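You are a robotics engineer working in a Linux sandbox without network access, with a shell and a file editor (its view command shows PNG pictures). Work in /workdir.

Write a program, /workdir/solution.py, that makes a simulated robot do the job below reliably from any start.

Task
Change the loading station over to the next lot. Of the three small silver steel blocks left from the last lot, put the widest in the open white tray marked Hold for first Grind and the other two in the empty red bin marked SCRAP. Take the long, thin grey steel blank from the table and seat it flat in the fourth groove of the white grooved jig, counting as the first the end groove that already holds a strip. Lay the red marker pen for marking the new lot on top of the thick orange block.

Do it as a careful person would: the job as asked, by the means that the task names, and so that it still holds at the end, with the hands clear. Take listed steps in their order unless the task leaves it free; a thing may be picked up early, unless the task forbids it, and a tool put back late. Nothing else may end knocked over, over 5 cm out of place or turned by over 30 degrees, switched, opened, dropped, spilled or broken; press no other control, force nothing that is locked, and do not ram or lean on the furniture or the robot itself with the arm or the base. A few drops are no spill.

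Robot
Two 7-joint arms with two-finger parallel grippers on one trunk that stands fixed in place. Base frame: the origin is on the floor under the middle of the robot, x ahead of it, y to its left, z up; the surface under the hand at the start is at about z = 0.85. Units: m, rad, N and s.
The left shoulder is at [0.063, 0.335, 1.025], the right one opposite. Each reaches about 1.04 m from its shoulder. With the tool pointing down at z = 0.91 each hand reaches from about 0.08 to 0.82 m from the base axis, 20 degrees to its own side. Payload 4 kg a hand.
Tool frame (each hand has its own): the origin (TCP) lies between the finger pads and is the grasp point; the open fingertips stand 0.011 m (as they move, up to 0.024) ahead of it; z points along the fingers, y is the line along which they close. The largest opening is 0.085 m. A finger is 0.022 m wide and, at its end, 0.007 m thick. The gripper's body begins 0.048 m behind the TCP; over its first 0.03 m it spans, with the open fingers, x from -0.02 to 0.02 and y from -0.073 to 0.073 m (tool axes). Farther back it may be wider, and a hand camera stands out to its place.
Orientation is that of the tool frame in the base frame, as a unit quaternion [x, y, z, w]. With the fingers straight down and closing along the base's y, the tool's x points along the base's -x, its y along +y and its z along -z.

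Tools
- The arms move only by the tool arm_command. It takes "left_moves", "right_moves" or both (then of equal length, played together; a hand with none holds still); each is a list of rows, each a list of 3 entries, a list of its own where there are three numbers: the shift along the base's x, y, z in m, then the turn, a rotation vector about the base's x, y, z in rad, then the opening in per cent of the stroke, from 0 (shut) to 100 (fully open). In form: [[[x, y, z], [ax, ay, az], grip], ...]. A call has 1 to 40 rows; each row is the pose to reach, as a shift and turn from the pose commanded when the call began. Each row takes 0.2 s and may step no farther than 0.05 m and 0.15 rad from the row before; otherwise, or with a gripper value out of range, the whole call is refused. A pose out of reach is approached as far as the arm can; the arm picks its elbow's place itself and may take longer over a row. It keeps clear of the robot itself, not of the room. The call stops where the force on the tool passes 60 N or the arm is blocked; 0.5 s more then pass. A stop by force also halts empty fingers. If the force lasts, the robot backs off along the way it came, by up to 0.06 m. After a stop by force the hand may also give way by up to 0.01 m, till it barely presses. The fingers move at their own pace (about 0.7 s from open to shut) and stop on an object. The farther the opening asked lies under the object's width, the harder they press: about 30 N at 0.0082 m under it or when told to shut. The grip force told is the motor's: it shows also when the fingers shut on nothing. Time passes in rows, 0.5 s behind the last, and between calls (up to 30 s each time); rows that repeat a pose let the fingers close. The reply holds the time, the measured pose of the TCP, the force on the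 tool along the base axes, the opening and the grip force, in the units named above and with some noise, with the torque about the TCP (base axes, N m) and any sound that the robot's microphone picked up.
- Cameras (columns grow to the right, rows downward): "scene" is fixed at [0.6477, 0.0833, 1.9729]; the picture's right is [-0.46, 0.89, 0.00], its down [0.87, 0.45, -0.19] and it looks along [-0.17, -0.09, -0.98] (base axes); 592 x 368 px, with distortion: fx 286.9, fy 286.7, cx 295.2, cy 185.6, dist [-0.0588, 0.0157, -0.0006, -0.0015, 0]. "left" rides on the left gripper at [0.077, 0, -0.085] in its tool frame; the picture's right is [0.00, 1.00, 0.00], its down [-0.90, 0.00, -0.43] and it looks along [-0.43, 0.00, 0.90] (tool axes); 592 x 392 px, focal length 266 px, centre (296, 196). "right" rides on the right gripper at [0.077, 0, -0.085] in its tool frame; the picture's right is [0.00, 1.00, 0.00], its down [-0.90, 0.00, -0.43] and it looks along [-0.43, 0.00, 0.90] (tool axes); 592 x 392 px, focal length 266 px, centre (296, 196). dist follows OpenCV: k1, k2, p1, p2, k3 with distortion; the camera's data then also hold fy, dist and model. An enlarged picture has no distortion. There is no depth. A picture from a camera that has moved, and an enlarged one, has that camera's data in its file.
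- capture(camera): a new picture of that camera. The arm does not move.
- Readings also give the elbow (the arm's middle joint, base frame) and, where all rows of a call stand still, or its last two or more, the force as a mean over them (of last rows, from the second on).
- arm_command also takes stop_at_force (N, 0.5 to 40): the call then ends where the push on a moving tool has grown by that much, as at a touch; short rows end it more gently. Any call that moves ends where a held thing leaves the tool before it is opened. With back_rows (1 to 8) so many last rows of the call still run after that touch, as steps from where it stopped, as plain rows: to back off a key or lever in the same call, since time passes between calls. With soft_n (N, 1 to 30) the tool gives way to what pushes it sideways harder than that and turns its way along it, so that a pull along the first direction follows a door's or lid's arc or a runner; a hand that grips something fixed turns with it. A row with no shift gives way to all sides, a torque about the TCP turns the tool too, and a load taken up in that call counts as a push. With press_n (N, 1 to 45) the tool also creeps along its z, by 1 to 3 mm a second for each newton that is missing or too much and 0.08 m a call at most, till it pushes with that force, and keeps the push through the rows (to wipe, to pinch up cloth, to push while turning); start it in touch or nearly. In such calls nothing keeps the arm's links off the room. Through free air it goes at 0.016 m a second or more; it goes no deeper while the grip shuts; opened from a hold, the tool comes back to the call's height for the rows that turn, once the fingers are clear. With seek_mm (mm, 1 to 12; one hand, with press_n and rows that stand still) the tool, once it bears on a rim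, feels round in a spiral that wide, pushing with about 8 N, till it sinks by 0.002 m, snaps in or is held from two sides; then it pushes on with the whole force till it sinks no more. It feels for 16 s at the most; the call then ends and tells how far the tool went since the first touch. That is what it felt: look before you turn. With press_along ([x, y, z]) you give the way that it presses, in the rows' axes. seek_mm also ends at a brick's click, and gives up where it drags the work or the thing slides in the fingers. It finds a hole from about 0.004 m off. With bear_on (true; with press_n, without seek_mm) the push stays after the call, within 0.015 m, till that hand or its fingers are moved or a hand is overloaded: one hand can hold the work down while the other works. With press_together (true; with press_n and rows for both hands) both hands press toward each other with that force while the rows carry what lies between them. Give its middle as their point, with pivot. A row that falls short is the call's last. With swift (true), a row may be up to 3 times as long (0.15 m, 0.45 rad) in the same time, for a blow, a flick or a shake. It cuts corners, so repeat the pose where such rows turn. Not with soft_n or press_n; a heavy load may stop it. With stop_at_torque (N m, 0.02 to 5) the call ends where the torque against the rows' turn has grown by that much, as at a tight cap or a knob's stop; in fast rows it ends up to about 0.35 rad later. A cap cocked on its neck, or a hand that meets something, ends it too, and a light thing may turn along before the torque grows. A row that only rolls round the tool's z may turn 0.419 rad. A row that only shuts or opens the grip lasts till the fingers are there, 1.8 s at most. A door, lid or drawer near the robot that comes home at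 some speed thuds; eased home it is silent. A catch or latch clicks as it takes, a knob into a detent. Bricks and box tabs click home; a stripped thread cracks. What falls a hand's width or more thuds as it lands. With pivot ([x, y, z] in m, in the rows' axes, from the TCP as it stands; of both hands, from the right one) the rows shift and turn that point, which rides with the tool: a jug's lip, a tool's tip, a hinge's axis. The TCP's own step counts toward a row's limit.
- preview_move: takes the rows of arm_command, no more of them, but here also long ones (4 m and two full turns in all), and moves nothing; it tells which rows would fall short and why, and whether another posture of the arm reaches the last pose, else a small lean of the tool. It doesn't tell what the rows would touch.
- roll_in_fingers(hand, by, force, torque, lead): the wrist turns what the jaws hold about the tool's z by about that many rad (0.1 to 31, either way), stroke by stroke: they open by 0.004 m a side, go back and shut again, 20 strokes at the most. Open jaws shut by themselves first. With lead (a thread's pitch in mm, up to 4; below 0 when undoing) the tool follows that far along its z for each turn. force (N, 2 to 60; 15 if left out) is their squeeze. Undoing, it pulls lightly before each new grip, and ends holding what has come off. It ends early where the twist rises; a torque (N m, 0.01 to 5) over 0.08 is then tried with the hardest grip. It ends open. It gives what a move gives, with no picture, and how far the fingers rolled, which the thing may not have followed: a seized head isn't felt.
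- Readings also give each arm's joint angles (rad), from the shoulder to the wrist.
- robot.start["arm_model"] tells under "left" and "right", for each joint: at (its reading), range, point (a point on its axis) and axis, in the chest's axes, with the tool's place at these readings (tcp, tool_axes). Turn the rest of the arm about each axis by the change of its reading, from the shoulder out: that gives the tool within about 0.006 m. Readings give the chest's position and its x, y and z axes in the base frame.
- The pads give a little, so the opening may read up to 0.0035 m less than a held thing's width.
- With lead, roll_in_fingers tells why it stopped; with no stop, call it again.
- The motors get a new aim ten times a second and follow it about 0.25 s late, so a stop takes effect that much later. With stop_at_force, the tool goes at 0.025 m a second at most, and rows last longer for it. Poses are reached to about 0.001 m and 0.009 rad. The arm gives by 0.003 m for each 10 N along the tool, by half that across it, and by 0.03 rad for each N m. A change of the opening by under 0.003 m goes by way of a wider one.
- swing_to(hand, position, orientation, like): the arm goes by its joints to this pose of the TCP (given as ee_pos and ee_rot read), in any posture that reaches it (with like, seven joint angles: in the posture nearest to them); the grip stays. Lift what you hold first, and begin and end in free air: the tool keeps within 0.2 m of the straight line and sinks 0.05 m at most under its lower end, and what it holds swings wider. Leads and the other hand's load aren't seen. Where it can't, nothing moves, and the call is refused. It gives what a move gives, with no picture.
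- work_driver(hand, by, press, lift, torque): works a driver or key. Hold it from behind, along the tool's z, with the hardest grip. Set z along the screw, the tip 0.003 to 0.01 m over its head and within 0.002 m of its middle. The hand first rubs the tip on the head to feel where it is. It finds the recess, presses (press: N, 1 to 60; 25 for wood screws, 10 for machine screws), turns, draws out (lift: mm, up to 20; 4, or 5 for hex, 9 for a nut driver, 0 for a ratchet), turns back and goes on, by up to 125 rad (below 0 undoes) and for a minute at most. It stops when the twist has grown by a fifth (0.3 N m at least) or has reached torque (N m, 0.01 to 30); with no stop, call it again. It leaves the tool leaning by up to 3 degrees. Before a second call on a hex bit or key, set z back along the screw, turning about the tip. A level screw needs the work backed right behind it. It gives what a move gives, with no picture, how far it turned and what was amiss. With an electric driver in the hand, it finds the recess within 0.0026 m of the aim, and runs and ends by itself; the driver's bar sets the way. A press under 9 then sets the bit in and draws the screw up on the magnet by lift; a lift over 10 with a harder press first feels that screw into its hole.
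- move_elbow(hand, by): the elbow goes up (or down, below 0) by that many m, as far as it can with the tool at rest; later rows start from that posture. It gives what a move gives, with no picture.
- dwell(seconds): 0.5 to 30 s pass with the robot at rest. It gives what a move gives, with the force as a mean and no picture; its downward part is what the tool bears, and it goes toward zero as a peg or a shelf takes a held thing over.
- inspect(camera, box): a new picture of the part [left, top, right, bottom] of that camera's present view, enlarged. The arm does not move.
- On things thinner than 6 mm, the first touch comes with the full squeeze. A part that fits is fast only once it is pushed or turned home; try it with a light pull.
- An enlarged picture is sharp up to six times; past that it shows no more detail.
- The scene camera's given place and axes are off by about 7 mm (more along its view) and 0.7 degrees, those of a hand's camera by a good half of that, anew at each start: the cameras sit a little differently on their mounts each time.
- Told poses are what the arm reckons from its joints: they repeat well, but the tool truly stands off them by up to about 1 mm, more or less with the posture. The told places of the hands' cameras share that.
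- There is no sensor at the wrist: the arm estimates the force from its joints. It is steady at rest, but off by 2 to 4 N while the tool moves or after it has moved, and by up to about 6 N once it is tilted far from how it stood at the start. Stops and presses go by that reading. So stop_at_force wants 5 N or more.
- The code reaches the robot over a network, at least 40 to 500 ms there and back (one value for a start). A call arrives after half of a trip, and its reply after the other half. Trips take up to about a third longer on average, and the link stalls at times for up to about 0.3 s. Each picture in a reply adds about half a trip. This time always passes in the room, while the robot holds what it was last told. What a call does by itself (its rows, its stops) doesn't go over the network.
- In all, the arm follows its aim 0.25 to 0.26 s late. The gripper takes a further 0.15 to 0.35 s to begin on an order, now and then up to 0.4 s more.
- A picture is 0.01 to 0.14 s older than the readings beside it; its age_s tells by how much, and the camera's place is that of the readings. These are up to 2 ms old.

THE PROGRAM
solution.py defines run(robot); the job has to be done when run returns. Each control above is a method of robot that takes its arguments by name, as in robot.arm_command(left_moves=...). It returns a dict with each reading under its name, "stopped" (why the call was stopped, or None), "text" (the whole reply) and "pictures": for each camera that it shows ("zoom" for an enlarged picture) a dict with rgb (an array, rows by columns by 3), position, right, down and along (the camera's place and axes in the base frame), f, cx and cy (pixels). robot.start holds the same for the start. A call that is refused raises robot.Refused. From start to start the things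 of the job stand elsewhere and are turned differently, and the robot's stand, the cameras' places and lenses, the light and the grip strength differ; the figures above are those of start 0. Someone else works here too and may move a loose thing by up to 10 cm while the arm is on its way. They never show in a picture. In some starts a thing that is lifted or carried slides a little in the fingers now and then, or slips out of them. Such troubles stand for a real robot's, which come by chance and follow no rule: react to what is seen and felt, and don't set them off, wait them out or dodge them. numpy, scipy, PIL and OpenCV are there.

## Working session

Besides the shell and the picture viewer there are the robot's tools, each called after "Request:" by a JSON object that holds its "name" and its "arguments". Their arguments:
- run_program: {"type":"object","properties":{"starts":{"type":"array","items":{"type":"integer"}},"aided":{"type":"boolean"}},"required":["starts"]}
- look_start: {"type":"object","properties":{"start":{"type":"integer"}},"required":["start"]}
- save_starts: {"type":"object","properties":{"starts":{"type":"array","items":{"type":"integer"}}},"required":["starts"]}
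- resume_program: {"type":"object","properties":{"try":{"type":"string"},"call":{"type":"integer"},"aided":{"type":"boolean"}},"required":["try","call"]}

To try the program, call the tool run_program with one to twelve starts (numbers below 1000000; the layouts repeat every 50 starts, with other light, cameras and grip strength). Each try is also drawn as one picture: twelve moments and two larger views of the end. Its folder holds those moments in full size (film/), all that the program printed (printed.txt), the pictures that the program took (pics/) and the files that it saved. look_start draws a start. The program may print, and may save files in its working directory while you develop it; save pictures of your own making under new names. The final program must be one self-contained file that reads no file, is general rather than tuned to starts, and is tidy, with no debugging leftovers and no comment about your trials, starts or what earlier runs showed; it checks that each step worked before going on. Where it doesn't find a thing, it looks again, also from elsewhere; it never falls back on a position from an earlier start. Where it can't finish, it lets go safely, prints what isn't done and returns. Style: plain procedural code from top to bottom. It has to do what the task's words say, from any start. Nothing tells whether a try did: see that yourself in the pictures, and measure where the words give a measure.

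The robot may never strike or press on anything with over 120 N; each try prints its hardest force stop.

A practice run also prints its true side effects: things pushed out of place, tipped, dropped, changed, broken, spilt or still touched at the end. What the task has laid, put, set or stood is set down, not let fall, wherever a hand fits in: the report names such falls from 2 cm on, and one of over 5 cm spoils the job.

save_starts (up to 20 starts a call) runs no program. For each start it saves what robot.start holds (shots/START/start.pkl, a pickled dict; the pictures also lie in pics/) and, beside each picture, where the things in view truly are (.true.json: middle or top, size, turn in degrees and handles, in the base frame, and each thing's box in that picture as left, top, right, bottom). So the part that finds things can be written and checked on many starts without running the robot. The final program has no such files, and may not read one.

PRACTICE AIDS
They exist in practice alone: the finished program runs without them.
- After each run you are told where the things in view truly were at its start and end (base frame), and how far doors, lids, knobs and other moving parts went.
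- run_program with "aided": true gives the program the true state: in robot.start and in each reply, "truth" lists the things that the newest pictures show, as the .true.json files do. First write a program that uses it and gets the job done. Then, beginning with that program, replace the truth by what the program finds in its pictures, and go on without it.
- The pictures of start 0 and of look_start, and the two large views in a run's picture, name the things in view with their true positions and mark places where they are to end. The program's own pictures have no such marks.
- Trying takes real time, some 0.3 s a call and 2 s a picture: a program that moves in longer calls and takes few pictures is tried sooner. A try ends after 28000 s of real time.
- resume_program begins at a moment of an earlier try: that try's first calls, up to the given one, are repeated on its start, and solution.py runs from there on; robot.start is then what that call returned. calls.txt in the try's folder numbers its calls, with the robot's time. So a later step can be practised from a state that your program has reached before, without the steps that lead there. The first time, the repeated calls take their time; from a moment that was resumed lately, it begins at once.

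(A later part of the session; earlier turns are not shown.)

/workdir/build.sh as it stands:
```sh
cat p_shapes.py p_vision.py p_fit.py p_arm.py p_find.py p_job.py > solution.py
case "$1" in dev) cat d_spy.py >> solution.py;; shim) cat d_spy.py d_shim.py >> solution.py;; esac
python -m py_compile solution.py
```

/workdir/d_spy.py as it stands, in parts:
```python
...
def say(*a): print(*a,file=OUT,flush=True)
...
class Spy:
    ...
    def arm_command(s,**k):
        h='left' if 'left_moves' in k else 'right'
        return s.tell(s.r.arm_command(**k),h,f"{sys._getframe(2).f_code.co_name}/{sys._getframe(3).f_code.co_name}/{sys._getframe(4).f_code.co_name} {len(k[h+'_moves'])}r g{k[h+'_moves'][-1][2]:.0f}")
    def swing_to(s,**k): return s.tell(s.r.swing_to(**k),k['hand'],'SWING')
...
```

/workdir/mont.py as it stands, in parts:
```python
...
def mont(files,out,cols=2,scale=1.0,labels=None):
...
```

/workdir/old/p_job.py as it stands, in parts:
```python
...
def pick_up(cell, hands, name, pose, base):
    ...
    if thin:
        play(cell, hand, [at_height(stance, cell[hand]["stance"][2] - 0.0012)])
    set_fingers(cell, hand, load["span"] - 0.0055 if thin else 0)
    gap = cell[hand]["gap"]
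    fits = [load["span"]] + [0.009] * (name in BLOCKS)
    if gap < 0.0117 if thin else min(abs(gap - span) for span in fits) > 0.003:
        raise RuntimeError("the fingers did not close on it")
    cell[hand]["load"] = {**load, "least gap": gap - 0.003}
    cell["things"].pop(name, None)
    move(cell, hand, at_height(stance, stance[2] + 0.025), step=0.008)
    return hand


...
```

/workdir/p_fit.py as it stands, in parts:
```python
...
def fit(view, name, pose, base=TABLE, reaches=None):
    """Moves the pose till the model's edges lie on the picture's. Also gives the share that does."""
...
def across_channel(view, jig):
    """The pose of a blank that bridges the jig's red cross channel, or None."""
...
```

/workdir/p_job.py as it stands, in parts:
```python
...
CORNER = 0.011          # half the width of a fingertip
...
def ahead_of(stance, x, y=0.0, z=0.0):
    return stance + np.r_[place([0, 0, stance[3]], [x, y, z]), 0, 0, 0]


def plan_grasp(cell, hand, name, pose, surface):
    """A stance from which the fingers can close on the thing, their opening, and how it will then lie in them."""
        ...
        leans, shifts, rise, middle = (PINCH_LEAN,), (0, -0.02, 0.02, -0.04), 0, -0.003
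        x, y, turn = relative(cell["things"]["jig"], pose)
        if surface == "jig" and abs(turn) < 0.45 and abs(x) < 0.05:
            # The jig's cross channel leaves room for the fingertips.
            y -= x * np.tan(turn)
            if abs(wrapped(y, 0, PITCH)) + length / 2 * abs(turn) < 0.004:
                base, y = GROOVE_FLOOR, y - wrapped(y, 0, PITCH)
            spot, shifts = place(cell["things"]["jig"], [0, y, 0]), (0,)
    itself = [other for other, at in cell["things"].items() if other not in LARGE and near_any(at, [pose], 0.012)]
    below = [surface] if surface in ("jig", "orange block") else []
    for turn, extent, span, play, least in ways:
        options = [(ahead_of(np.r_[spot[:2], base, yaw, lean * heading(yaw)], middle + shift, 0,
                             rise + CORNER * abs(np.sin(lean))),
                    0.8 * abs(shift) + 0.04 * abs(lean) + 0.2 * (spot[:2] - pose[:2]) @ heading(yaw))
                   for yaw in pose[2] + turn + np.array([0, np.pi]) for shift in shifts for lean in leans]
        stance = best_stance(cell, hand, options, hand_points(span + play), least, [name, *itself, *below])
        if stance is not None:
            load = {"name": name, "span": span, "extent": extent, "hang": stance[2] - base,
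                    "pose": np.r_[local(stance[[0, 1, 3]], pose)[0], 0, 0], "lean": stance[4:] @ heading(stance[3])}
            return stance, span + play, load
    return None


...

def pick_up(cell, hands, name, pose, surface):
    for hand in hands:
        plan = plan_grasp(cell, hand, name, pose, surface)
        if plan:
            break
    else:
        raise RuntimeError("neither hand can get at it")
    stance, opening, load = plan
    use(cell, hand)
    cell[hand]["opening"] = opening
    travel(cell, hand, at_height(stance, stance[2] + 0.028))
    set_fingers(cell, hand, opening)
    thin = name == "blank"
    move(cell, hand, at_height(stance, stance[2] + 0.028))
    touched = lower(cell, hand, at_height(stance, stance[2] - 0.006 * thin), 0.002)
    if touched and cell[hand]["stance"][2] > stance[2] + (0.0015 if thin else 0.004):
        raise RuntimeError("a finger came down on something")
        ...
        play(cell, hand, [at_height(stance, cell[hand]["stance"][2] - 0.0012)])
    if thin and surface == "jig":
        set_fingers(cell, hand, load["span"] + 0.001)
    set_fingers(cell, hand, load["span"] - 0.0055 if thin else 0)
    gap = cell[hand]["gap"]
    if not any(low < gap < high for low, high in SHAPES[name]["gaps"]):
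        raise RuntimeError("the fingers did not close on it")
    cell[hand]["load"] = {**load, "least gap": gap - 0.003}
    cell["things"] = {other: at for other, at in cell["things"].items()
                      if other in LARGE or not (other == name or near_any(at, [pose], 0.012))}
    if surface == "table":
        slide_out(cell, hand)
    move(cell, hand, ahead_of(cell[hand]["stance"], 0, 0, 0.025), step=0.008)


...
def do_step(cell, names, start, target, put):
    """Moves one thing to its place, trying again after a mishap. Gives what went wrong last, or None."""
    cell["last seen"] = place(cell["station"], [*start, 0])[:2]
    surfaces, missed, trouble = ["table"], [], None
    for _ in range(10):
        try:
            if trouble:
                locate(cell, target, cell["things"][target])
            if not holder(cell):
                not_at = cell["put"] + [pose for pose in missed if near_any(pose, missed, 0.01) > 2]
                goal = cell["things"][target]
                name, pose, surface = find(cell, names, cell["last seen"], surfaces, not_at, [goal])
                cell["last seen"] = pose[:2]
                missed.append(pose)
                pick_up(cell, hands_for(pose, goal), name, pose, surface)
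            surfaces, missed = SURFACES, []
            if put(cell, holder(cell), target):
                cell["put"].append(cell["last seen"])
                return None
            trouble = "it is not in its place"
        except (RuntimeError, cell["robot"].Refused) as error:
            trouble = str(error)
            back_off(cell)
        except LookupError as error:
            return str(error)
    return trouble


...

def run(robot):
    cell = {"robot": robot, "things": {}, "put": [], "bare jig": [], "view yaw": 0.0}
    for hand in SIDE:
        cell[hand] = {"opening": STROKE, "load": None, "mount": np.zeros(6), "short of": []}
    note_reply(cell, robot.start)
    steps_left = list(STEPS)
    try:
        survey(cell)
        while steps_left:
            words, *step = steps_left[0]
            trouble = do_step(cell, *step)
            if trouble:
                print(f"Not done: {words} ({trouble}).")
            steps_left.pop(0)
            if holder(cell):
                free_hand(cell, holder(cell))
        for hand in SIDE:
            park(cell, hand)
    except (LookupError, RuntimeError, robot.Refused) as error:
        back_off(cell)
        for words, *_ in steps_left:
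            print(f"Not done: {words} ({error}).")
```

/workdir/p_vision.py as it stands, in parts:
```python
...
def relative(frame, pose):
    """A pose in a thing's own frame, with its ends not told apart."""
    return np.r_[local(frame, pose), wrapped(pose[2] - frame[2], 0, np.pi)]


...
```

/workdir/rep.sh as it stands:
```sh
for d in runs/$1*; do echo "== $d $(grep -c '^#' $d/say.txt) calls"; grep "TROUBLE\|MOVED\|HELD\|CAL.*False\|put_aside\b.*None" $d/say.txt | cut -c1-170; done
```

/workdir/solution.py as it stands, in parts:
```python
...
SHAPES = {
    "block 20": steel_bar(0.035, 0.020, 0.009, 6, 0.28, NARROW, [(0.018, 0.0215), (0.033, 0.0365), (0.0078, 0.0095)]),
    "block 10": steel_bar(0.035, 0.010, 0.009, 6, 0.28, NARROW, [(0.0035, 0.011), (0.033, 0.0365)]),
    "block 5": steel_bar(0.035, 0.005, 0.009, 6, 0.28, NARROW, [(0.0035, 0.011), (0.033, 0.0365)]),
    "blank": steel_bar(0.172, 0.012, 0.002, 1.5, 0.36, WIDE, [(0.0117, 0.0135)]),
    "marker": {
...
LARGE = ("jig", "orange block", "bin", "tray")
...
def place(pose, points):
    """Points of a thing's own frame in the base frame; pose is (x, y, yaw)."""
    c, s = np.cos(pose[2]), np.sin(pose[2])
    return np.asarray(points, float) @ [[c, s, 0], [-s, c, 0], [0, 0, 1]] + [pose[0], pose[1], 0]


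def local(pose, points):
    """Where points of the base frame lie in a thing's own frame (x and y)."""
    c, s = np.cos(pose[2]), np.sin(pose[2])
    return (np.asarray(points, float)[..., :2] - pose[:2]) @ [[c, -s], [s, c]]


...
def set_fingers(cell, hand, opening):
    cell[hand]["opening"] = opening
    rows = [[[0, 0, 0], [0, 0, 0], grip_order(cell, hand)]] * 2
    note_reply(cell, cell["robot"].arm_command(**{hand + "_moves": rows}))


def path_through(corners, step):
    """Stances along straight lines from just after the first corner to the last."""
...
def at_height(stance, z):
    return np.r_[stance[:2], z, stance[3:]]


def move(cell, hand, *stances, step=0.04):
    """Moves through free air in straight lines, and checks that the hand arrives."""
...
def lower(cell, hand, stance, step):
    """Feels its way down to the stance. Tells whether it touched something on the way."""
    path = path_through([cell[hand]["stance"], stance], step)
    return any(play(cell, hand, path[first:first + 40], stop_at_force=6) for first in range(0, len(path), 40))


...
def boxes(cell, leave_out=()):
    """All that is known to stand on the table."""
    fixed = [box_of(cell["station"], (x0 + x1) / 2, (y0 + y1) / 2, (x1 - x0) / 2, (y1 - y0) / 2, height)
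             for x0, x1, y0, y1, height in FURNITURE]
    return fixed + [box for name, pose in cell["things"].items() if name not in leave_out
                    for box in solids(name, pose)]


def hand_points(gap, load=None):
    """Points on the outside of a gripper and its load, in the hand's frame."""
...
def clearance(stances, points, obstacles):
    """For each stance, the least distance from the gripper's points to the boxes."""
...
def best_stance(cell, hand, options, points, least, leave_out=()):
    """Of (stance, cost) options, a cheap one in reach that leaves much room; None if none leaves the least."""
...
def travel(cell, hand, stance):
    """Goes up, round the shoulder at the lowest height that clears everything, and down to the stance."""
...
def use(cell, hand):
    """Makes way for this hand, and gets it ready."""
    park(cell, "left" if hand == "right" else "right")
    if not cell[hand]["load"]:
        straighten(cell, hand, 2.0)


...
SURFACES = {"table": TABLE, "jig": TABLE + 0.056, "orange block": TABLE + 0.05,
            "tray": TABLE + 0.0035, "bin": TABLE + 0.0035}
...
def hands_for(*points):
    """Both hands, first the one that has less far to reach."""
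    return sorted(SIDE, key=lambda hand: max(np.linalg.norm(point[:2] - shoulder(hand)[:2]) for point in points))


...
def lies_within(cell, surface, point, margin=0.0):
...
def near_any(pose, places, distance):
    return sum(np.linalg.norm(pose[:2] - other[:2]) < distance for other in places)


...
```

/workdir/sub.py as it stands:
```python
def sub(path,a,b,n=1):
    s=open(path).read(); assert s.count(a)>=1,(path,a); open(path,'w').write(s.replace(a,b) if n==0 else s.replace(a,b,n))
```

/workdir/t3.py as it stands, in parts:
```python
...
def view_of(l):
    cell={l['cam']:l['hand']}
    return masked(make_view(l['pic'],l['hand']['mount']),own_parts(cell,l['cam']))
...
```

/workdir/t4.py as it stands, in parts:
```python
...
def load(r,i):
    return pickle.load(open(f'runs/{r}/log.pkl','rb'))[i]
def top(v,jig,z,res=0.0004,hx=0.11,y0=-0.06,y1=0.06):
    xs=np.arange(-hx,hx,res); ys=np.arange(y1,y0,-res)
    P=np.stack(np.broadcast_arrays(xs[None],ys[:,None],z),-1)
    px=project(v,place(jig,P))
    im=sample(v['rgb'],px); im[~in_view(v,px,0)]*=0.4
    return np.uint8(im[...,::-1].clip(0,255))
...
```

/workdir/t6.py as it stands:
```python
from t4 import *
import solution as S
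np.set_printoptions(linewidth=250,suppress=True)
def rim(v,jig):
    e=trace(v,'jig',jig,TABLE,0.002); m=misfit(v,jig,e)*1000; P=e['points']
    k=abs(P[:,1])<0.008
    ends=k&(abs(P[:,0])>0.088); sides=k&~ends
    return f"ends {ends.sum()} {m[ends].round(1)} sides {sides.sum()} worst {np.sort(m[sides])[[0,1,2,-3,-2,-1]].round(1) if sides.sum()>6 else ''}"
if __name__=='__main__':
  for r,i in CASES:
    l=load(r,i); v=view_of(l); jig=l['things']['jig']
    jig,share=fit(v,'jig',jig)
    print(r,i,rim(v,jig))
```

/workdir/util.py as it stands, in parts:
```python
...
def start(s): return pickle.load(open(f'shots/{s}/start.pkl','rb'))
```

Request:
{"name": "run_program", "arguments": {"starts": [10,11,12,13,14,15], "aided": true}}

```text
start 10: the program ran to its end; ended at 726 s after 212 calls; force stops 0; side effects: none; picture: runs/029_start10/film.png
truly, at the start (base frame, m): gauge block middle [0.23, -0.153, 0.854], turned 68.0 degrees; scrap bin middle [0.672, -0.232, 0.909], turned 0.0 degrees; gauge block middle [0.273, -0.293, 0.854], turned -87.0 degrees; gauge block middle [0.512, 0.242, 0.854], turned -120.0 degrees; parts tray middle [0.724, 0.282, 0.876], turned -90.0 degrees; steel blank middle [0.387, 0.117, 0.851], turned 176.0 degrees; fourth jig groove top [0.436, -0.136, 0.9], turned -90.0 degrees; marker pen middle [0.416, 0.171, 0.859], turned 8.0 degrees; stop block middle [0.459, 0.041, 0.875], turned -90.0 degrees; loading jig middle [0.436, -0.156, 0.878], turned -90.0 degrees; ground strip middle [0.436, -0.03, 0.902], turned 0.0 degrees; plastic guide middle [0.37, -0.443, 0.86], turned -91.0 degrees; plastic spacer middle [0.357, -0.461, 0.86], turned -91.0 degrees; line two start button middle [0.773, -0.182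, 0.982], slid to -0.0 (shut 0.0, open 0.004); plastic spacer middle [0.368, -0.469, 0.862], turned -95.0 degrees; plastic spacer middle [0.36, -0.469, 0.86], turned -91.0 degrees
truly, at the end (base frame, m): scrap bin middle [0.672, -0.232, 0.909], turned 0.0 degrees; gauge block middle [0.67, -0.253, 0.86], turned -179.0 degrees; gauge block middle [0.706, 0.282, 0.858], turned 0.0 degrees; parts tray middle [0.724, 0.282, 0.876], turned -90.0 degrees; steel blank middle [0.387, 0.117, 0.851], turned 176.0 degrees; fourth jig groove top [0.436, -0.136, 0.9], turned -90.0 degrees; marker pen middle [0.457, 0.051, 0.908], turned 0.0 degrees; stop block middle [0.459, 0.041, 0.875], turned -90.0 degrees; microfibre cloth middle [0.391, 0.619, 0.853], its own corners [[0.217, 0.78, 0.853], [0.232, 0.456, 0.854], [0.555, 0.465, 0.853], [0.54, 0.788, 0.855]], 100% lying open; acrylic frame middle [0.368, -0.612, 0.854], turned -92.0 degrees; plastic guide middle [0.37, -0.545, 0.86], turned -92.0 degrees; plastic spacer middle [0.366, -0.492, 0.86], turned -91.0 degrees; plastic spacer middle [0.356, -0.484, 0.862], turned -95.0 degrees; plastic spacer middle [0.357, -0.484, 0.86], turned -91.0 degrees; plastic spacer middle [0.365, -0.477, 0.86], turned -91.0 degrees; plastic spacer middle [0.368, -0.469, 0.862], turned -95.0 degrees
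truly, parts that move: line two start button slides from 0 (shut) to 4 (open) mm: -0 at the start, -0 to -0 on the way, -0 at the end; line two direction switch turns from -45 (shut) to 45 (open) degrees: 0 at the start, 0 to 0 on the way, 0 at the end
Not done: seat the blank in the fourth groove (found no blank).

start 11: the program ran to its end; ended at 347 s after 151 calls; force stops 0; side effects: none; picture: runs/029_start11/film.png
truly, at the start (base frame, m): gauge block middle [0.283, -0.182, 0.854], turned -158.0 degrees; scrap bin middle [0.66, -0.311, 0.907], turned 0.0 degrees; gauge block middle [0.307, -0.379, 0.854], turned 27.0 degrees; gauge block middle [0.56, 0.133, 0.854], turned -100.0 degrees; parts tray middle [0.733, 0.167, 0.876], turned 117.0 degrees; steel blank middle [0.311, -0.006, 0.851], turned -24.0 degrees; fourth jig groove top [0.486, -0.236, 0.9], turned -90.0 degrees; marker pen middle [0.394, 0.073, 0.859], turned 175.0 degrees; stop block middle [0.509, -0.059, 0.875], turned -90.0 degrees; ground strip middle [0.486, -0.129, 0.902], turned 0.0 degrees; loading jig middle [0.486, -0.255, 0.878], turned -90.0 degrees; plastic guide middle [0.42, -0.543, 0.86], turned -91.0 degrees; plastic spacer middle [0.408, -0.561, 0.86], turned -91.0 degrees
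truly, at the end (base frame, m): gauge block middle [0.661, -0.351, 0.858], turned 180.0 degrees; scrap bin middle [0.66, -0.311, 0.907], turned 0.0 degrees; gauge block middle [0.66, -0.312, 0.858], turned 0.0 degrees; gauge block middle [0.69, 0.166, 0.858], turned -154.0 degrees; parts tray middle [0.733, 0.167, 0.876], turned 117.0 degrees; steel blank middle [0.487, -0.237, 0.902], turned 0.0 degrees; fourth jig groove top [0.486, -0.236, 0.9], turned -90.0 degrees; marker pen middle [0.509, -0.05, 0.909], turned 179.0 degrees; stop block middle [0.509, -0.059, 0.875], turned -90.0 degrees; plastic guide middle [0.42, -0.645, 0.86], turned -92.0 degrees; plastic spacer middle [0.406, -0.584, 0.862], turned -94.0 degrees; plastic spacer middle [0.416, -0.592, 0.86], turned -91.0 degrees; plastic spacer middle [0.407, -0.584, 0.86], turned -91.0 degrees; plastic spacer middle [0.415, -0.577, 0.86], turned -91.0 degrees; acrylic frame middle [0.418, -0.712, 0.854], turned -92.0 degrees; plastic spacer middle [0.418, -0.569, 0.862], turned -94.0 degrees
truly, parts that move: line two start button slides from 0 (shut) to 4 (open) mm: -0 at the start, -0 to -0 on the way, -0 at the end; line two direction switch turns from -45 (shut) to 45 (open) degrees: 0 at the start, 0 to 0 on the way, 0 at the end; line one start button slides from 0 (shut) to 4 (open) mm: -0 at the start, -0 to -0 on the way, -0 at the end

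start 12: the program ran to its end; ended at 412 s after 164 calls; force stops 0; side effects: none; picture: runs/029_start12/film.png
truly, at the start (base frame, m): gauge block middle [0.307, -0.009, 0.854], turned -4.0 degrees; scrap bin middle [0.61, -0.211, 0.907], turned 0.0 degrees; gauge block middle [0.278, -0.217, 0.854], turned -24.0 degrees; gauge block middle [0.518, 0.162, 0.854], turned -77.0 degrees; parts tray middle [0.724, 0.282, 0.876], turned -90.0 degrees; steel blank middle [0.228, 0.116, 0.851], turned 93.0 degrees; fourth jig groove top [0.436, -0.136, 0.9], turned -90.0 degrees; marker pen middle [0.319, 0.21, 0.859], turned 12.0 degrees; stop block middle [0.459, 0.041, 0.875], turned -90.0 degrees; ground strip middle [0.436, -0.03, 0.902], turned 0.0 degrees; loading jig middle [0.436, -0.156, 0.878], turned -90.0 degrees; plastic guide middle [0.37, -0.443, 0.86], turned -91.0 degrees; plastic spacer middle [0.357, -0.461, 0.86], turned -91.0 degrees
truly, at the end (base frame, m): scrap bin middle [0.61, -0.211, 0.907], turned 0.0 degrees; gauge block middle [0.603, -0.151, 0.858], turned 0.0 degrees; gauge block middle [0.7, 0.281, 0.858], turned 89.0 degrees; parts tray middle [0.724, 0.282, 0.876], turned -90.0 degrees; steel blank middle [0.437, -0.135, 0.902], turned -180.0 degrees; fourth jig groove top [0.436, -0.136, 0.9], turned -90.0 degrees; marker pen middle [0.458, 0.047, 0.909], turned 0.0 degrees; stop block middle [0.459, 0.041, 0.875], turned -90.0 degrees; microfibre cloth middle [0.391, 0.619, 0.853], its own corners [[0.217, 0.78, 0.853], [0.232, 0.456, 0.854], [0.555, 0.465, 0.853], [0.54, 0.788, 0.855]], 100% lying open; acrylic frame middle [0.368, -0.612, 0.854], turned -92.0 degrees; plastic guide middle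 [0.37, -0.545, 0.86], turned -92.0 degrees; plastic spacer middle [0.366, -0.492, 0.86], turned -91.0 degrees; plastic spacer middle [0.356, -0.484, 0.862], turned -95.0 degrees; plastic spacer middle [0.357, -0.484, 0.86], turned -91.0 degrees; plastic spacer middle [0.365, -0.477, 0.86], turned -91.0 degrees; plastic spacer middle [0.368, -0.469, 0.862], turned -95.0 degrees
truly, parts that move: line two start button slides from 0 (shut) to 4 (open) mm: -0 at the start, -0 to -0 on the way, -0 at the end; line two direction switch turns from -45 (shut) to 45 (open) degrees: 0 at the start, 0 to 0 on the way, 0 at the end

start 13: the program ran to its end; ended at 292 s after 132 calls; force stops 0; side effects: none; picture: runs/029_start13/film.png
truly, at the start (base frame, m): gauge block middle [0.312, -0.257, 0.854], turned 142.0 degrees; scrap bin middle [0.66, -0.311, 0.907], turned 0.0 degrees; gauge block middle [0.266, -0.281, 0.854], turned -52.0 degrees; gauge block middle [0.547, 0.135, 0.854], turned 157.0 degrees; parts tray middle [0.741, 0.187, 0.876], turned 8.0 degrees; steel blank middle [0.296, 0.185, 0.851], turned -105.0 degrees; fourth jig groove top [0.486, -0.236, 0.9], turned -90.0 degrees; marker pen middle [0.437, 0.09, 0.859], turned 2.0 degrees; stop block middle [0.509, -0.059, 0.875], turned -90.0 degrees; ground strip middle [0.486, -0.129, 0.902], turned 0.0 degrees; loading jig middle [0.486, -0.255, 0.878], turned -90.0 degrees
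truly, at the end (base frame, m): scrap bin middle [0.66, -0.311, 0.907], turned 0.0 degrees; gauge block middle [0.661, -0.351, 0.858], turned -180.0 degrees; gauge block middle [0.699, 0.201, 0.858], turned 98.0 degrees; parts tray middle [0.741, 0.187, 0.876], turned 8.0 degrees; steel blank middle [0.487, -0.236, 0.902], turned -180.0 degrees; fourth jig groove top [0.486, -0.236, 0.9], turned -90.0 degrees; marker pen middle [0.51, -0.05, 0.909], turned 0.0 degrees; stop block middle [0.509, -0.059, 0.875], turned -90.0 degrees; plastic guide middle [0.42, -0.645, 0.86], turned -92.0 degrees; plastic spacer middle [0.406, -0.584, 0.862], turned -94.0 degrees; plastic spacer middle [0.416, -0.592, 0.86], turned -91.0 degrees; plastic spacer middle [0.407, -0.584, 0.86], turned -91.0 degrees; plastic spacer middle [0.415, -0.577, 0.86], turned -91.0 degrees; acrylic frame middle [0.418, -0.712, 0.854], turned -92.0 degrees; plastic spacer middle [0.418, -0.569, 0.862], turned -94.0 degrees; plastic spacer middle [0.41, -0.569, 0.86], turned -91.0 degrees
truly, parts that move: line two start button slides from 0 (shut) to 4 (open) mm: -0 at the start, -0 to -0 on the way, -0 at the end; line two direction switch turns from -45 (shut) to 45 (open) degrees: 0 at the start, 0 to 0 on the way, 0 at the end; line one start button slides from 0 (shut) to 4 (open) mm: -0 at the start, -0 to -0 on the way, -0 at the end

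start 14: the program ran to its end; ended at 293 s after 134 calls; force stops 0; side effects: none; picture: runs/029_start14/film.png
truly, at the start (base frame, m): gauge block middle [0.353, -0.23, 0.854], turned 76.0 degrees; scrap bin middle [0.685, -0.251, 0.907], turned 168.0 degrees; gauge block middle [0.353, -0.314, 0.854], turned 0.0 degrees; gauge block middle [0.57, 0.131, 0.854], turned 122.0 degrees; parts tray middle [0.714, 0.231, 0.876], turned -94.0 degrees; steel blank middle [0.289, -0.034, 0.851], turned -110.0 degrees; fourth jig groove top [0.486, -0.186, 0.9], turned -90.0 degrees; marker pen middle [0.426, 0.156, 0.859], turned 96.0 degrees; stop block middle [0.509, -0.009, 0.875], turned -90.0 degrees; loading jig middle [0.486, -0.205, 0.878], turned -90.0 degrees; ground strip middle [0.486, -0.079, 0.902], turned 0.0 degrees; plastic guide middle [0.42, -0.493, 0.86], turned -91.0 degrees; plastic spacer middle [0.408, -0.511, 0.86], turned -91.0 degrees; plastic spacer middle [0.418, -0.519, 0.862], turned -94.0 degrees; plastic spacer middle [0.41, -0.519, 0.86], turned -91.0 degrees; plastic spacer middle [0.415, -0.527, 0.86], turned -91.0 degrees
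truly, at the end (base frame, m): gauge block middle [0.682, -0.249, 0.858], turned 80.0 degrees; scrap bin middle [0.685, -0.251, 0.907], turned 169.0 degrees; gauge block middle [0.689, -0.21, 0.858], turned 169.0 degrees; gauge block middle [0.701, 0.232, 0.858], turned 176.0 degrees; parts tray middle [0.714, 0.231, 0.876], turned -94.0 degrees; steel blank middle [0.487, -0.185, 0.902], turned 180.0 degrees; fourth jig groove top [0.486, -0.186, 0.9], turned -90.0 degrees; marker pen middle [0.511, 0.0, 0.909], turned 180.0 degrees; stop block middle [0.509, -0.009, 0.875], turned -90.0 degrees; acrylic frame middle [0.418, -0.662, 0.854], turned -92.0 degrees; plastic guide middle [0.42, -0.595, 0.86], turned -92.0 degrees; plastic spacer middle [0.416, -0.542, 0.86], turned -91.0 degrees; plastic spacer middle [0.406, -0.534, 0.862], turned -94.0 degrees; microfibre cloth middle [0.441, 0.569, 0.853], its own corners [[0.267, 0.73, 0.853], [0.282, 0.406, 0.854], [0.605, 0.415, 0.853], [0.59, 0.738, 0.855]], 100% lying open; plastic spacer middle [0.407, -0.534, 0.86], turned -91.0 degrees; plastic spacer middle [0.415, -0.527, 0.86], turned -91.0 degrees
truly, parts that move: line two start button slides from 0 (shut) to 4 (open) mm: -0 at the start, -0 to -0 on the way, -0 at the end

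start 15: the program ran to its end; ended at 338 s after 133 calls; force stops 0; side effects: none; picture: runs/029_start15/film.png
truly, at the start (base frame, m): gauge block middle [0.282, -0.169, 0.854], turned -173.0 degrees; scrap bin middle [0.61, -0.311, 0.907], turned 0.0 degrees; gauge block middle [0.296, -0.289, 0.854], turned 50.0 degrees; gauge block middle [0.524, 0.095, 0.854], turned 104.0 degrees; parts tray middle [0.701, 0.158, 0.876], turned -94.0 degrees; steel blank middle [0.323, 0.103, 0.851], turned 85.0 degrees; fourth jig groove top [0.436, -0.236, 0.9], turned -90.0 degrees; marker pen middle [0.266, 0.143, 0.859], turned -86.0 degrees; stop block middle [0.459, -0.059, 0.875], turned -90.0 degrees; loading jig middle [0.436, -0.256, 0.878], turned -90.0 degrees; ground strip middle [0.436, -0.13, 0.902], turned 0.0 degrees; plastic guide middle [0.37, -0.543, 0.86], turned -91.0 degrees; plastic spacer middle [0.357, -0.561, 0.86], turned -91.0 degrees; plastic spacer middle [0.368, -0.569, 0.862], turned -95.0 degrees; plastic spacer middle [0.36, -0.569, 0.86], turned -91.0 degrees; plastic spacer middle [0.365, -0.577, 0.86], turned -91.0 degrees
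truly, at the end (base frame, m): scrap bin middle [0.61, -0.311, 0.907], turned 0.0 degrees; gauge block middle [0.61, -0.353, 0.858], turned 0.0 degrees; gauge block middle [0.681, 0.16, 0.858], turned 176.0 degrees; parts tray middle [0.701, 0.158, 0.876], turned -94.0 degrees; steel blank middle [0.437, -0.235, 0.902], turned -1.0 degrees; fourth jig groove top [0.436, -0.236, 0.9], turned -90.0 degrees; marker pen middle [0.462, -0.051, 0.909], turned 0.0 degrees; stop block middle [0.459, -0.059, 0.875], turned -90.0 degrees; plastic guide middle [0.37, -0.645, 0.86], turned -92.0 degrees; plastic spacer middle [0.366, -0.592, 0.86], turned -91.0 degrees; plastic spacer middle [0.356, -0.584, 0.862], turned -95.0 degrees; plastic spacer middle [0.357, -0.584, 0.86], turned -91.0 degrees; plastic spacer middle [0.365, -0.577, 0.86], turned -91.0 degrees; plastic spacer middle [0.368, -0.569, 0.862], turned -95.0 degrees; acrylic frame middle [0.368, -0.712, 0.854], turned -92.0 degrees; plastic spacer middle [0.36, -0.569, 0.86], turned -91.0 degrees
truly, parts that move: line two start button slides from 0 (shut) to 4 (open) mm: -0 at the start, -0 to -0 on the way, -0 at the end; line one start button slides from 0 (shut) to 4 (open) mm: -0 at the start, -0 to -0 on the way, -0 at the end; line two direction switch turns from -45 (shut) to 45 (open) degrees: 0 at the start, 0 to 0 on the way, 0 at the end; line one direction switch turns from -45 (shut) to 45 (open) degrees: 0 at the start, 0 to 0 on the way, 0 at the end
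```

```bash
cd /workdir; ./rep.sh 029; grep -h SWING runs/029*/say.txt | cut -c1-170
```

```text
== runs/029_start10 211 calls
   TROUBLE RESULT still_there False
   TROUBLE RESULT still_there False
   TROUBLE RESULT still_there False
   TROUBLE RESULT still_there False
   TROUBLE RuntimeError('neither hand can get at it')
   TROUBLE RuntimeError('neither hand can get at it')
   TROUBLE RuntimeError('neither hand can get at it')
   MOVED marker [0.416 0.171 0.14 ] [0.431 0.255 0.175]
   TROUBLE RuntimeError('it is not between the fingers')
== runs/029_start11 150 calls
   HELD [ 3.23 -1.27 -0.8 ] plan [3. 0. 0.] true [2.37 0.29 0.23]
   MOVED marker [0.394 0.073 3.054] [ 4.110e-01 -2.000e-03  3.072e+00]
   TROUBLE RuntimeError('it is not between the fingers')
   TROUBLE RESULT still_there False
== runs/029_start12 163 calls
   TROUBLE RESULT still_there False
   TROUBLE RESULT still_there False
   TROUBLE RESULT still_there False
   HELD [ 3.28 -2.14 -0.57] plan [3. 0. 0.] true [ 3.07 -1.25  0.23]
   TROUBLE RESULT seat_blank False
   TROUBLE RESULT still_there False
   HELD [ 2.33 -0.5  -0.23] plan [5.6 0.  0. ] true [1.97 0.04 0.58]
== runs/029_start13 131 calls
   HELD [ 4.66 -0.97 -0.69] plan [3. 0. 0.] true [ 3.49  1.   -0.58]
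== runs/029_start14 133 calls
   TROUBLE RESULT still_there False
   HELD [2.88 0.81 1.15] plan [3. 0. 0.] true [ 4.18  0.74 -0.  ]
== runs/029_start15 132 calls
   HELD [5.37 0.19 0.69] plan [3. 0. 0.] true [ 2.73  0.5  -0.23]
#70 171.0 r SWING [0.4299, -0.2357, 1.1239] F [0.0, 0.0, -0.3] gap 0.0127 0.1 j [0.2, 0.2, -0.1, 1.4, 0.0, 1.5, 0.0] 
#3 10.3 r SWING [0.4245, -0.2177, 1.124] F [-0.9, 0.0, 1.9] gap 0.085 0.1 j [0.2, 0.2, -0.1, 1.4, 0.0, 1.6, 0.0] 
#83 206.2 r SWING [0.4428, -0.3203, 1.1242] F [-0.5, 1.3, 2.3] gap 0.0179 0.1 j [0.0, 0.2, -0.0, 1.4, 0.0, 1.5, 0.0] 
#6 21.9 r SWING [0.3325, -0.6023, 1.1245] F [-1.8, 0.5, 2.1] gap 0.0852 0.0 j [-0.8, 0.2, 0.0, 1.4, 0.0, 1.5, 0.0] 
#3 9.8 r SWING [0.4276, -0.2274, 1.1239] F [0.5, -3.3, -1.0] gap 0.0852 0.0 j [0.2, 0.2, -0.0, 1.4, 0.0, 1.5, 0.0] 
#3 14.7 r SWING [0.4345, -0.2539, 1.1237] F [-0.4, -0.5, 0.6] gap 0.0851 0.1 j [0.2, 0.2, 0.0, 1.4, -0.0, 1.5, 0.0] 
#66 182.0 r SWING [0.4294, -0.2333, 1.1255] F [-0.5, -2.1, 0.3] gap 0.0851 0.1 j [0.2, 0.2, -0.1, 1.4, 0.0, 1.5, -0.0] 
```

```bash
cd /workdir && grep -n -B4 "neither hand" runs/029_start10/say.txt | cut -c1-200 | head -8; grep -B8 "seat_blank False" runs/029_start12/say.txt | cut -c1-170; python - <<'EOF'
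from t6 import *
L=pickle.load(open('runs/029_start10/log.pkl','rb'))
i=[k for k,l in enumerate(L) if l['name']=="find:['blank']"][0]
ims=[L[i]['pic']['rgb'][...,::-1].copy(),L[i+1]['pic']['rgb'][...,::-1].copy()]
print({n:relative(L[i]['true']['jig'],p).round(3) for n,p in L[i]['true'].items()})
L=pickle.load(open('runs/029_start12/log.pkl','rb'))
for k,l in enumerate(L):
    if l['name'].startswith('blank_is'):
        v=view_of(l); jig,share=fit(v,'jig',l['things']['jig']); p=across_channel(v,jig)
        print(k,l['true']['blank'][3:],(relative(jig,p)*[1000,1000,57.3]).round(1),rim(v,jig))
        ims.append(top(v,jig,0.906,0.00034,0.1,-0.03,0.03))
mont(ims,'pics/a.png',2,1)
EOF
```

```text
136-#99 245.4 l move/travel/park 15r g100 [0.3809, 0.65, 1.0841] F [0.9, 1.6, -1.2] gap 0.0853 0.1 j [-0.4, 0.4, 0.6, 1.3, -0.2, 1.5, 2.6] 
137-#100 251.4 r move/travel/go_over 22r g100 [0.3871, 0.1177, 0.9765] F [-0.6, -1.0, -0.7] gap 0.0853 0.0 j [0.8, 0.7, -0.3, 1.2, 0.2, 1.3, -1.2] 
138-#101 PIC 33 right look_closely:['blank']
139-   seen ['blank'] on table 2.0s: 0.69 blank [0.387, 0.117, 3.069] err -0.2,0.3mm -0.2deg | 0.15 blank [0.368, 0.118, 3.072] err 19.3,0.2mm -0.0deg | 0.07 blank [0.401, 0.169, 0.14] err -10.5,-53.1
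140:   TROUBLE RuntimeError('neither hand can get at it')
--
150-#108 276.4 l move/travel/park 15r g100 [0.3803, 0.6516, 1.0846] F [-1.1, -0.6, -0.5] gap 0.0853 0.1 j [-0.4, 0.4, 0.6, 1.3, -0.2, 1.5, 2.6] 
151-#109 282.5 r move/travel/go_over 22r g100 [0.3869, 0.1177, 0.9769] F [0.5, -0.1, 0.6] gap 0.0853 0.1 j [0.8, 0.6, -0.2, 1.2, 0.1, 1.3, -1.1] 
#104 274.3 r move/set_down/seat_blank 1r g8 [0.4322, -0.1376, 0.9424] F [-1.2, -0.9, -1.0] gap 0.0119 16.9 j [0.9, 0.2, 0.3, 2.0, 0.1, 0.6, -0.7] 
#105 277.6 r <genexpr>/lower/set_down 16r g8 [0.4325, -0.1381, 0.9321] F [-0.7, 0.5, 0.4] gap 0.0119 17.0 j [0.9, 0.2, 0.3, 2.0, 0.1, 0.6, -0.7] ['stopped in row 11 (righ
#106 279.3 r let_go/set_down/seat_blank 2r g23 [0.4325, -0.1381, 0.9321] F [-0.3, 0.5, 0.0] gap 0.0194 0.1 j [0.9, 0.2, 0.3, 2.0, 0.1, 0.6, -0.7] 
#107 280.6 r move/set_down/seat_blank 2r g23 [0.4323, -0.1373, 0.9472] F [-1.4, 0.2, -0.9] gap 0.0194 0.1 j [0.9, 0.2, 0.3, 2.0, 0.1, 0.7, -0.6] 
#108 281.7 r move/set_down/seat_blank 1r g23 [0.432, -0.1385, 0.9676] F [-2.0, 2.0, 0.1] gap 0.0194 0.0 j [0.9, 0.2, 0.3, 2.0, 0.2, 0.7, -0.7] 
#109 284.0 r move/travel/go_over 4r g100 [0.4362, -0.1355, 1.0253] F [-2.0, -0.4, -1.7] gap 0.0853 0.0 j [0.7, 0.3, 0.3, 1.6, -0.1, 1.3, -0.4] 
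#110 PIC 32 right blank_is_seated:
   jig err 0.4,0.4mm -0.3deg
   TROUBLE RESULT seat_blank False
{'block 5': array([ 0.225, -0.037,  0.017]), 'bin': array([ 0.236, -0.096, -1.571]), 'block 10': array([ 0.234, -0.117,  0.017]), 'block 20': array([0.27 , 0.418, 0.   ]), 'tray': array([ 0.288,  0.418, -1.571]), 'blank': array([-0.049,  0.253, -0.07 ]), 'jig': array([0., 0., 0.]), 'marker': array([-0.02 ,  0.307,  0.14 ]), 'orange block': array([0.023, 0.177, 0.   ])}
32 [ 0.901  0.908 27.   ] [ 0.3 -2.8 -0. ] ends 8 [-0.1 -0.1 -0.1 -0.  -0.  -0.  -0.  -0. ] sides 68 worst [-1.  -1.  -1.   0.8  0.8  0.8]
40 [0.901 0.903 0.   ] [1.  0.5 0.5] ends 8 [-0.1 -0.1 -0.1 -0.1  0.  -0.  -0.  -0. ] sides 68 worst [-0.3 -0.3 -0.2  0.4  0.4  0.4]
```

View /workdir/pics/a.png

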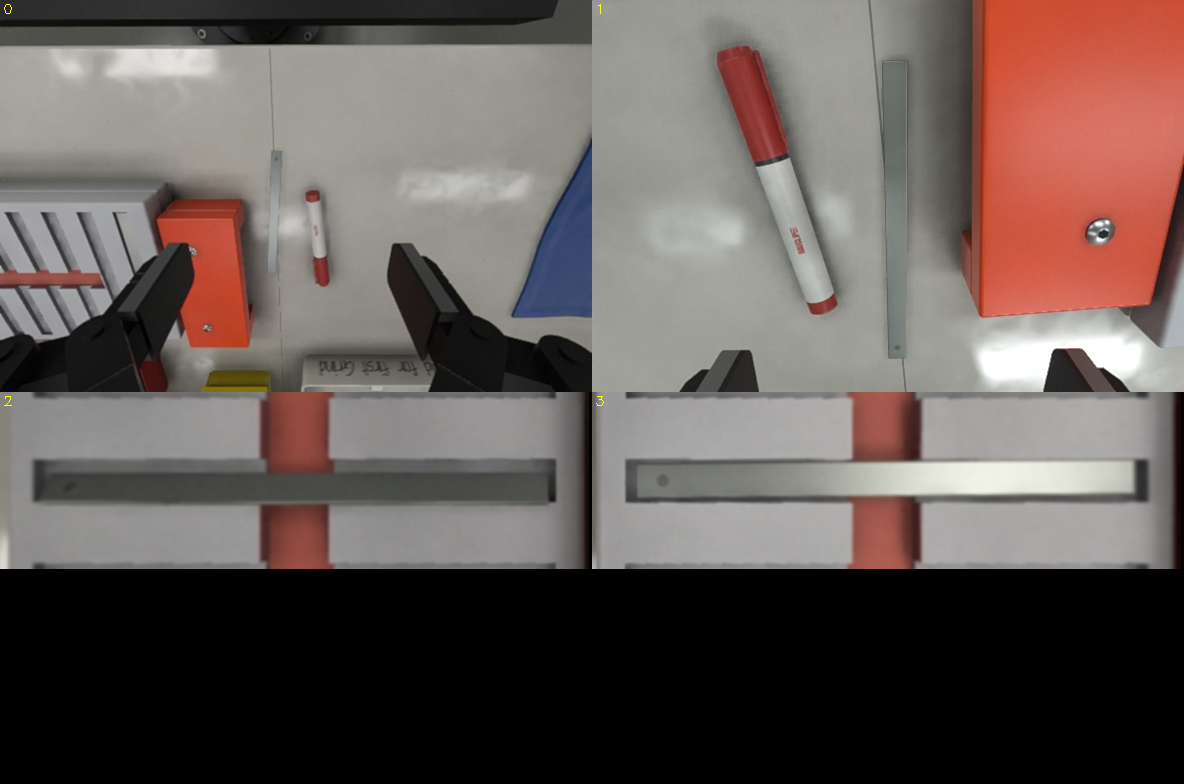

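```bash
cd /workdir && python - <<'EOF'
from sub import sub
sub('p_job.py','''    itself = [other for other, at in cell["things"].items() if other not in LARGE and near_any(at, [pose], 0.012)]
''','')
sub('p_job.py','[name, *itself, *below])','[name, *below])')
sub('p_job.py','''def pick_up(cell, hands, name, pose, surface):
    for hand in hands:
        plan = plan_grasp(cell, hand, name, pose, surface)
        if plan:
            break
    else:
        raise RuntimeError("neither hand can get at it")
    stance, opening, load = plan
''','''def plan_drag(cell, hand, name, pose, surface):
    """Two stances between which shut fingers draw a thing to where they can grasp it; None if there are none."""
    (length, width, height), points = SHAPES[name]["size"], hand_points(0)
    body = np.array([(x, y, 0) for x in np.linspace(-0.5, 0.5, 15) * length for y in (-width / 2, width / 2)])
    for distance in (0.025, 0.045, 0.07):
        for way in map(heading, pose[2] + np.arange(8) * np.pi / 4):
            goal, shift = pose + np.r_[distance * way, 0], np.r_[distance * way, 0, 0, 0, 0]
            lying = np.r_[pose[:2], SURFACES[surface] + height, pose[2], 0, 0]
            room = clearance(path_through([lying, lying + shift], 0.01), body, boxes(cell, [name]))
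            if room.min() < 0 or room[-1] < 0.008 or not all(lies_within(cell, surface, p) for p in place(goal, body)):
                continue
            options = [(np.r_[lying[:3] + [0, 0, CORNER * tilt], yaw, tilt * way], 0.04 * tilt)
                       for yaw in pose[2] + np.arange(8) * np.pi / 4 for tilt in (0, 0.15, 0.3)]
            stance = best_stance(cell, hand, options, points, 0.002, [name])
            if (stance is not None and best_stance(cell, hand, [(stance + shift, 0)], points, 0.002, [name]) is not None
                    and plan_grasp(cell, hand, name, goal, surface)):
                return stance, stance + shift
    return None


def first_plan(plan, cell, hands, *thing):
    """The first of the hands for which there is a plan, and that plan."""
    plans = ((hand, plan(cell, hand, *thing)) for hand in hands)
    return next((option for option in plans if option[1]), None)


def drag_clear(cell, hand, start, end):
    use(cell, hand)
    cell[hand]["opening"] = 0
    travel(cell, hand, at_height(start, start[2] + 0.028))
    set_fingers(cell, hand, 0)
    if lower(cell, hand, at_height(start, start[2] - 0.006), 0.002) and cell[hand]["stance"][2] < start[2] + 0.004:
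        play(cell, hand, path_through([cell[hand]["stance"], at_height(end, cell[hand]["stance"][2])], 0.003), press_n=8)
    cell["last seen"] = cell[hand]["stance"][:2]
    move(cell, hand, ahead_of(cell[hand]["stance"], 0, 0, 0.025), step=0.008)


def take(cell, hands, name, pose, surface):
    """Picks the thing up, or else draws it away from what is in the fingers' way. Tells whether it is held."""
    cell["things"] = {other: at for other, at in cell["things"].items()
                      if other in LARGE or other == name or not near_any(at, [pose], 0.012)}
    grasp = first_plan(plan_grasp, cell, hands, name, pose, surface)
    if grasp:
        pick_up(cell, grasp[0], *grasp[1], pose, surface)
    else:
        drag = first_plan(plan_drag, cell, hands, name, pose, surface)
        if drag is None:
            raise RuntimeError("neither hand can get at it")
        drag_clear(cell, drag[0], *drag[1])
    cell["things"].pop(name, None)
    return bool(grasp)


def pick_up(cell, hand, stance, opening, load, pose, surface):
    name = load["name"]
''')
sub('p_job.py','''    cell["things"] = {other: at for other, at in cell["things"].items()
                      if other in LARGE or not (other == name or near_any(at, [pose], 0.012))}
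''','''    cell["things"].pop(name, None)
''')
sub('p_job.py','''        drag_clear(cell, drag[0], *drag[1])
    cell["things"].pop(name, None)
''','''        drag_clear(cell, drag[0], *drag[1])
''')
sub('p_job.py','''                pick_up(cell, hands_for(pose, goal), name, pose, surface)
''','''                if not take(cell, hands_for(pose, goal), name, pose, surface):
                    continue
''')
sub('d_spy.py','''def run(robot):''','''_play=play
def play(cell,hand,stances,**o):
    try: return _play(cell,hand,stances,**o)
    finally:
        d=cell[hand]['stance']-stances[-1]
        if stances[-1][2]<0.935: say('      miss',(np.r_[local([0,0,stances[-1][3]],d),d[2:]]*1000).round(1))
def run(robot):''')
sub('d_spy.py',"{sys._getframe(2).f_code.co_name}/{sys._getframe(3).f_code.co_name}/{sys._getframe(4).f_code.co_name}","{sys._getframe(3).f_code.co_name}/{sys._getframe(4).f_code.co_name}/{sys._getframe(5).f_code.co_name}")
EOF
./build.sh dev; cat >> solution.py <<'EOF'
STEPS=[STEPS[3],STEPS[4],STEPS[1]]
_take=take; DONE=set()
def take(cell,hands,name,pose,surface):
    if name!='blank' and name not in DONE:
        DONE.add(name); d=first_plan(plan_drag,cell,hands,name,pose,surface); say('   DRAG',name,d); drag_clear(cell,d[0],*d[1]); return False
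    return _take(cell,hands,name,pose,surface)
EOF
```

```text
(no output)
```

Request:
{"name": "run_program", "arguments": {"starts": [10], "aided": true}}

```text
start 10: the program ran to its end; ended at 299 s after 122 calls; force stops 0; side effects: none; picture: runs/030_start10/film.png
truly, at the start (base frame, m): gauge block middle [0.23, -0.153, 0.854], turned 68.0 degrees; scrap bin middle [0.672, -0.232, 0.909], turned 0.0 degrees; gauge block middle [0.273, -0.293, 0.854], turned -87.0 degrees; gauge block middle [0.512, 0.242, 0.854], turned -120.0 degrees; parts tray middle [0.724, 0.282, 0.876], turned -90.0 degrees; steel blank middle [0.387, 0.117, 0.851], turned 176.0 degrees; fourth jig groove top [0.436, -0.136, 0.9], turned -90.0 degrees; marker pen middle [0.416, 0.171, 0.859], turned 8.0 degrees; stop block middle [0.459, 0.041, 0.875], turned -90.0 degrees; loading jig middle [0.436, -0.156, 0.878], turned -90.0 degrees; ground strip middle [0.436, -0.03, 0.902], turned 0.0 degrees; plastic guide middle [0.37, -0.443, 0.86], turned -91.0 degrees; plastic spacer middle [0.357, -0.461, 0.86], turned -91.0 degrees; line two start button middle [0.773, -0.182, 0.982], slid to -0.0 (shut 0.0, open 0.004); plastic spacer middle [0.368, -0.469, 0.862], turned -95.0 degrees; plastic spacer middle [0.36, -0.469, 0.86], turned -91.0 degrees
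truly, at the end (base frame, m): scrap bin middle [0.672, -0.232, 0.909], turned 0.0 degrees; gauge block middle [0.662, -0.173, 0.86], turned 0.0 degrees; gauge block middle [0.512, 0.242, 0.854], turned -120.0 degrees; parts tray middle [0.724, 0.282, 0.876], turned -90.0 degrees; steel blank middle [0.437, -0.137, 0.902], turned 180.0 degrees; fourth jig groove top [0.436, -0.136, 0.9], turned -90.0 degrees; marker pen middle [0.458, 0.05, 0.909], turned 0.0 degrees; stop block middle [0.459, 0.041, 0.875], turned -90.0 degrees; microfibre cloth middle [0.391, 0.619, 0.853], its own corners [[0.217, 0.78, 0.853], [0.232, 0.456, 0.854], [0.555, 0.465, 0.853], [0.54, 0.788, 0.855]], 100% lying open; acrylic frame middle [0.368, -0.612, 0.854], turned -92.0 degrees; plastic guide middle [0.37, -0.545, 0.86], turned -92.0 degrees; plastic spacer middle [0.366, -0.492, 0.86], turned -91.0 degrees; plastic spacer middle [0.356, -0.484, 0.862], turned -95.0 degrees; plastic spacer middle [0.357, -0.484, 0.86], turned -91.0 degrees; plastic spacer middle [0.365, -0.477, 0.86], turned -91.0 degrees; plastic spacer middle [0.368, -0.469, 0.862], turned -95.0 degrees
truly, parts that move: line two start button slides from 0 (shut) to 4 (open) mm: -0 at the start, -0 to -0 on the way, -0 at the end; line two direction switch turns from -45 (shut) to 45 (open) degrees: 0 at the start, 0 to 0 on the way, 0 at the end
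```

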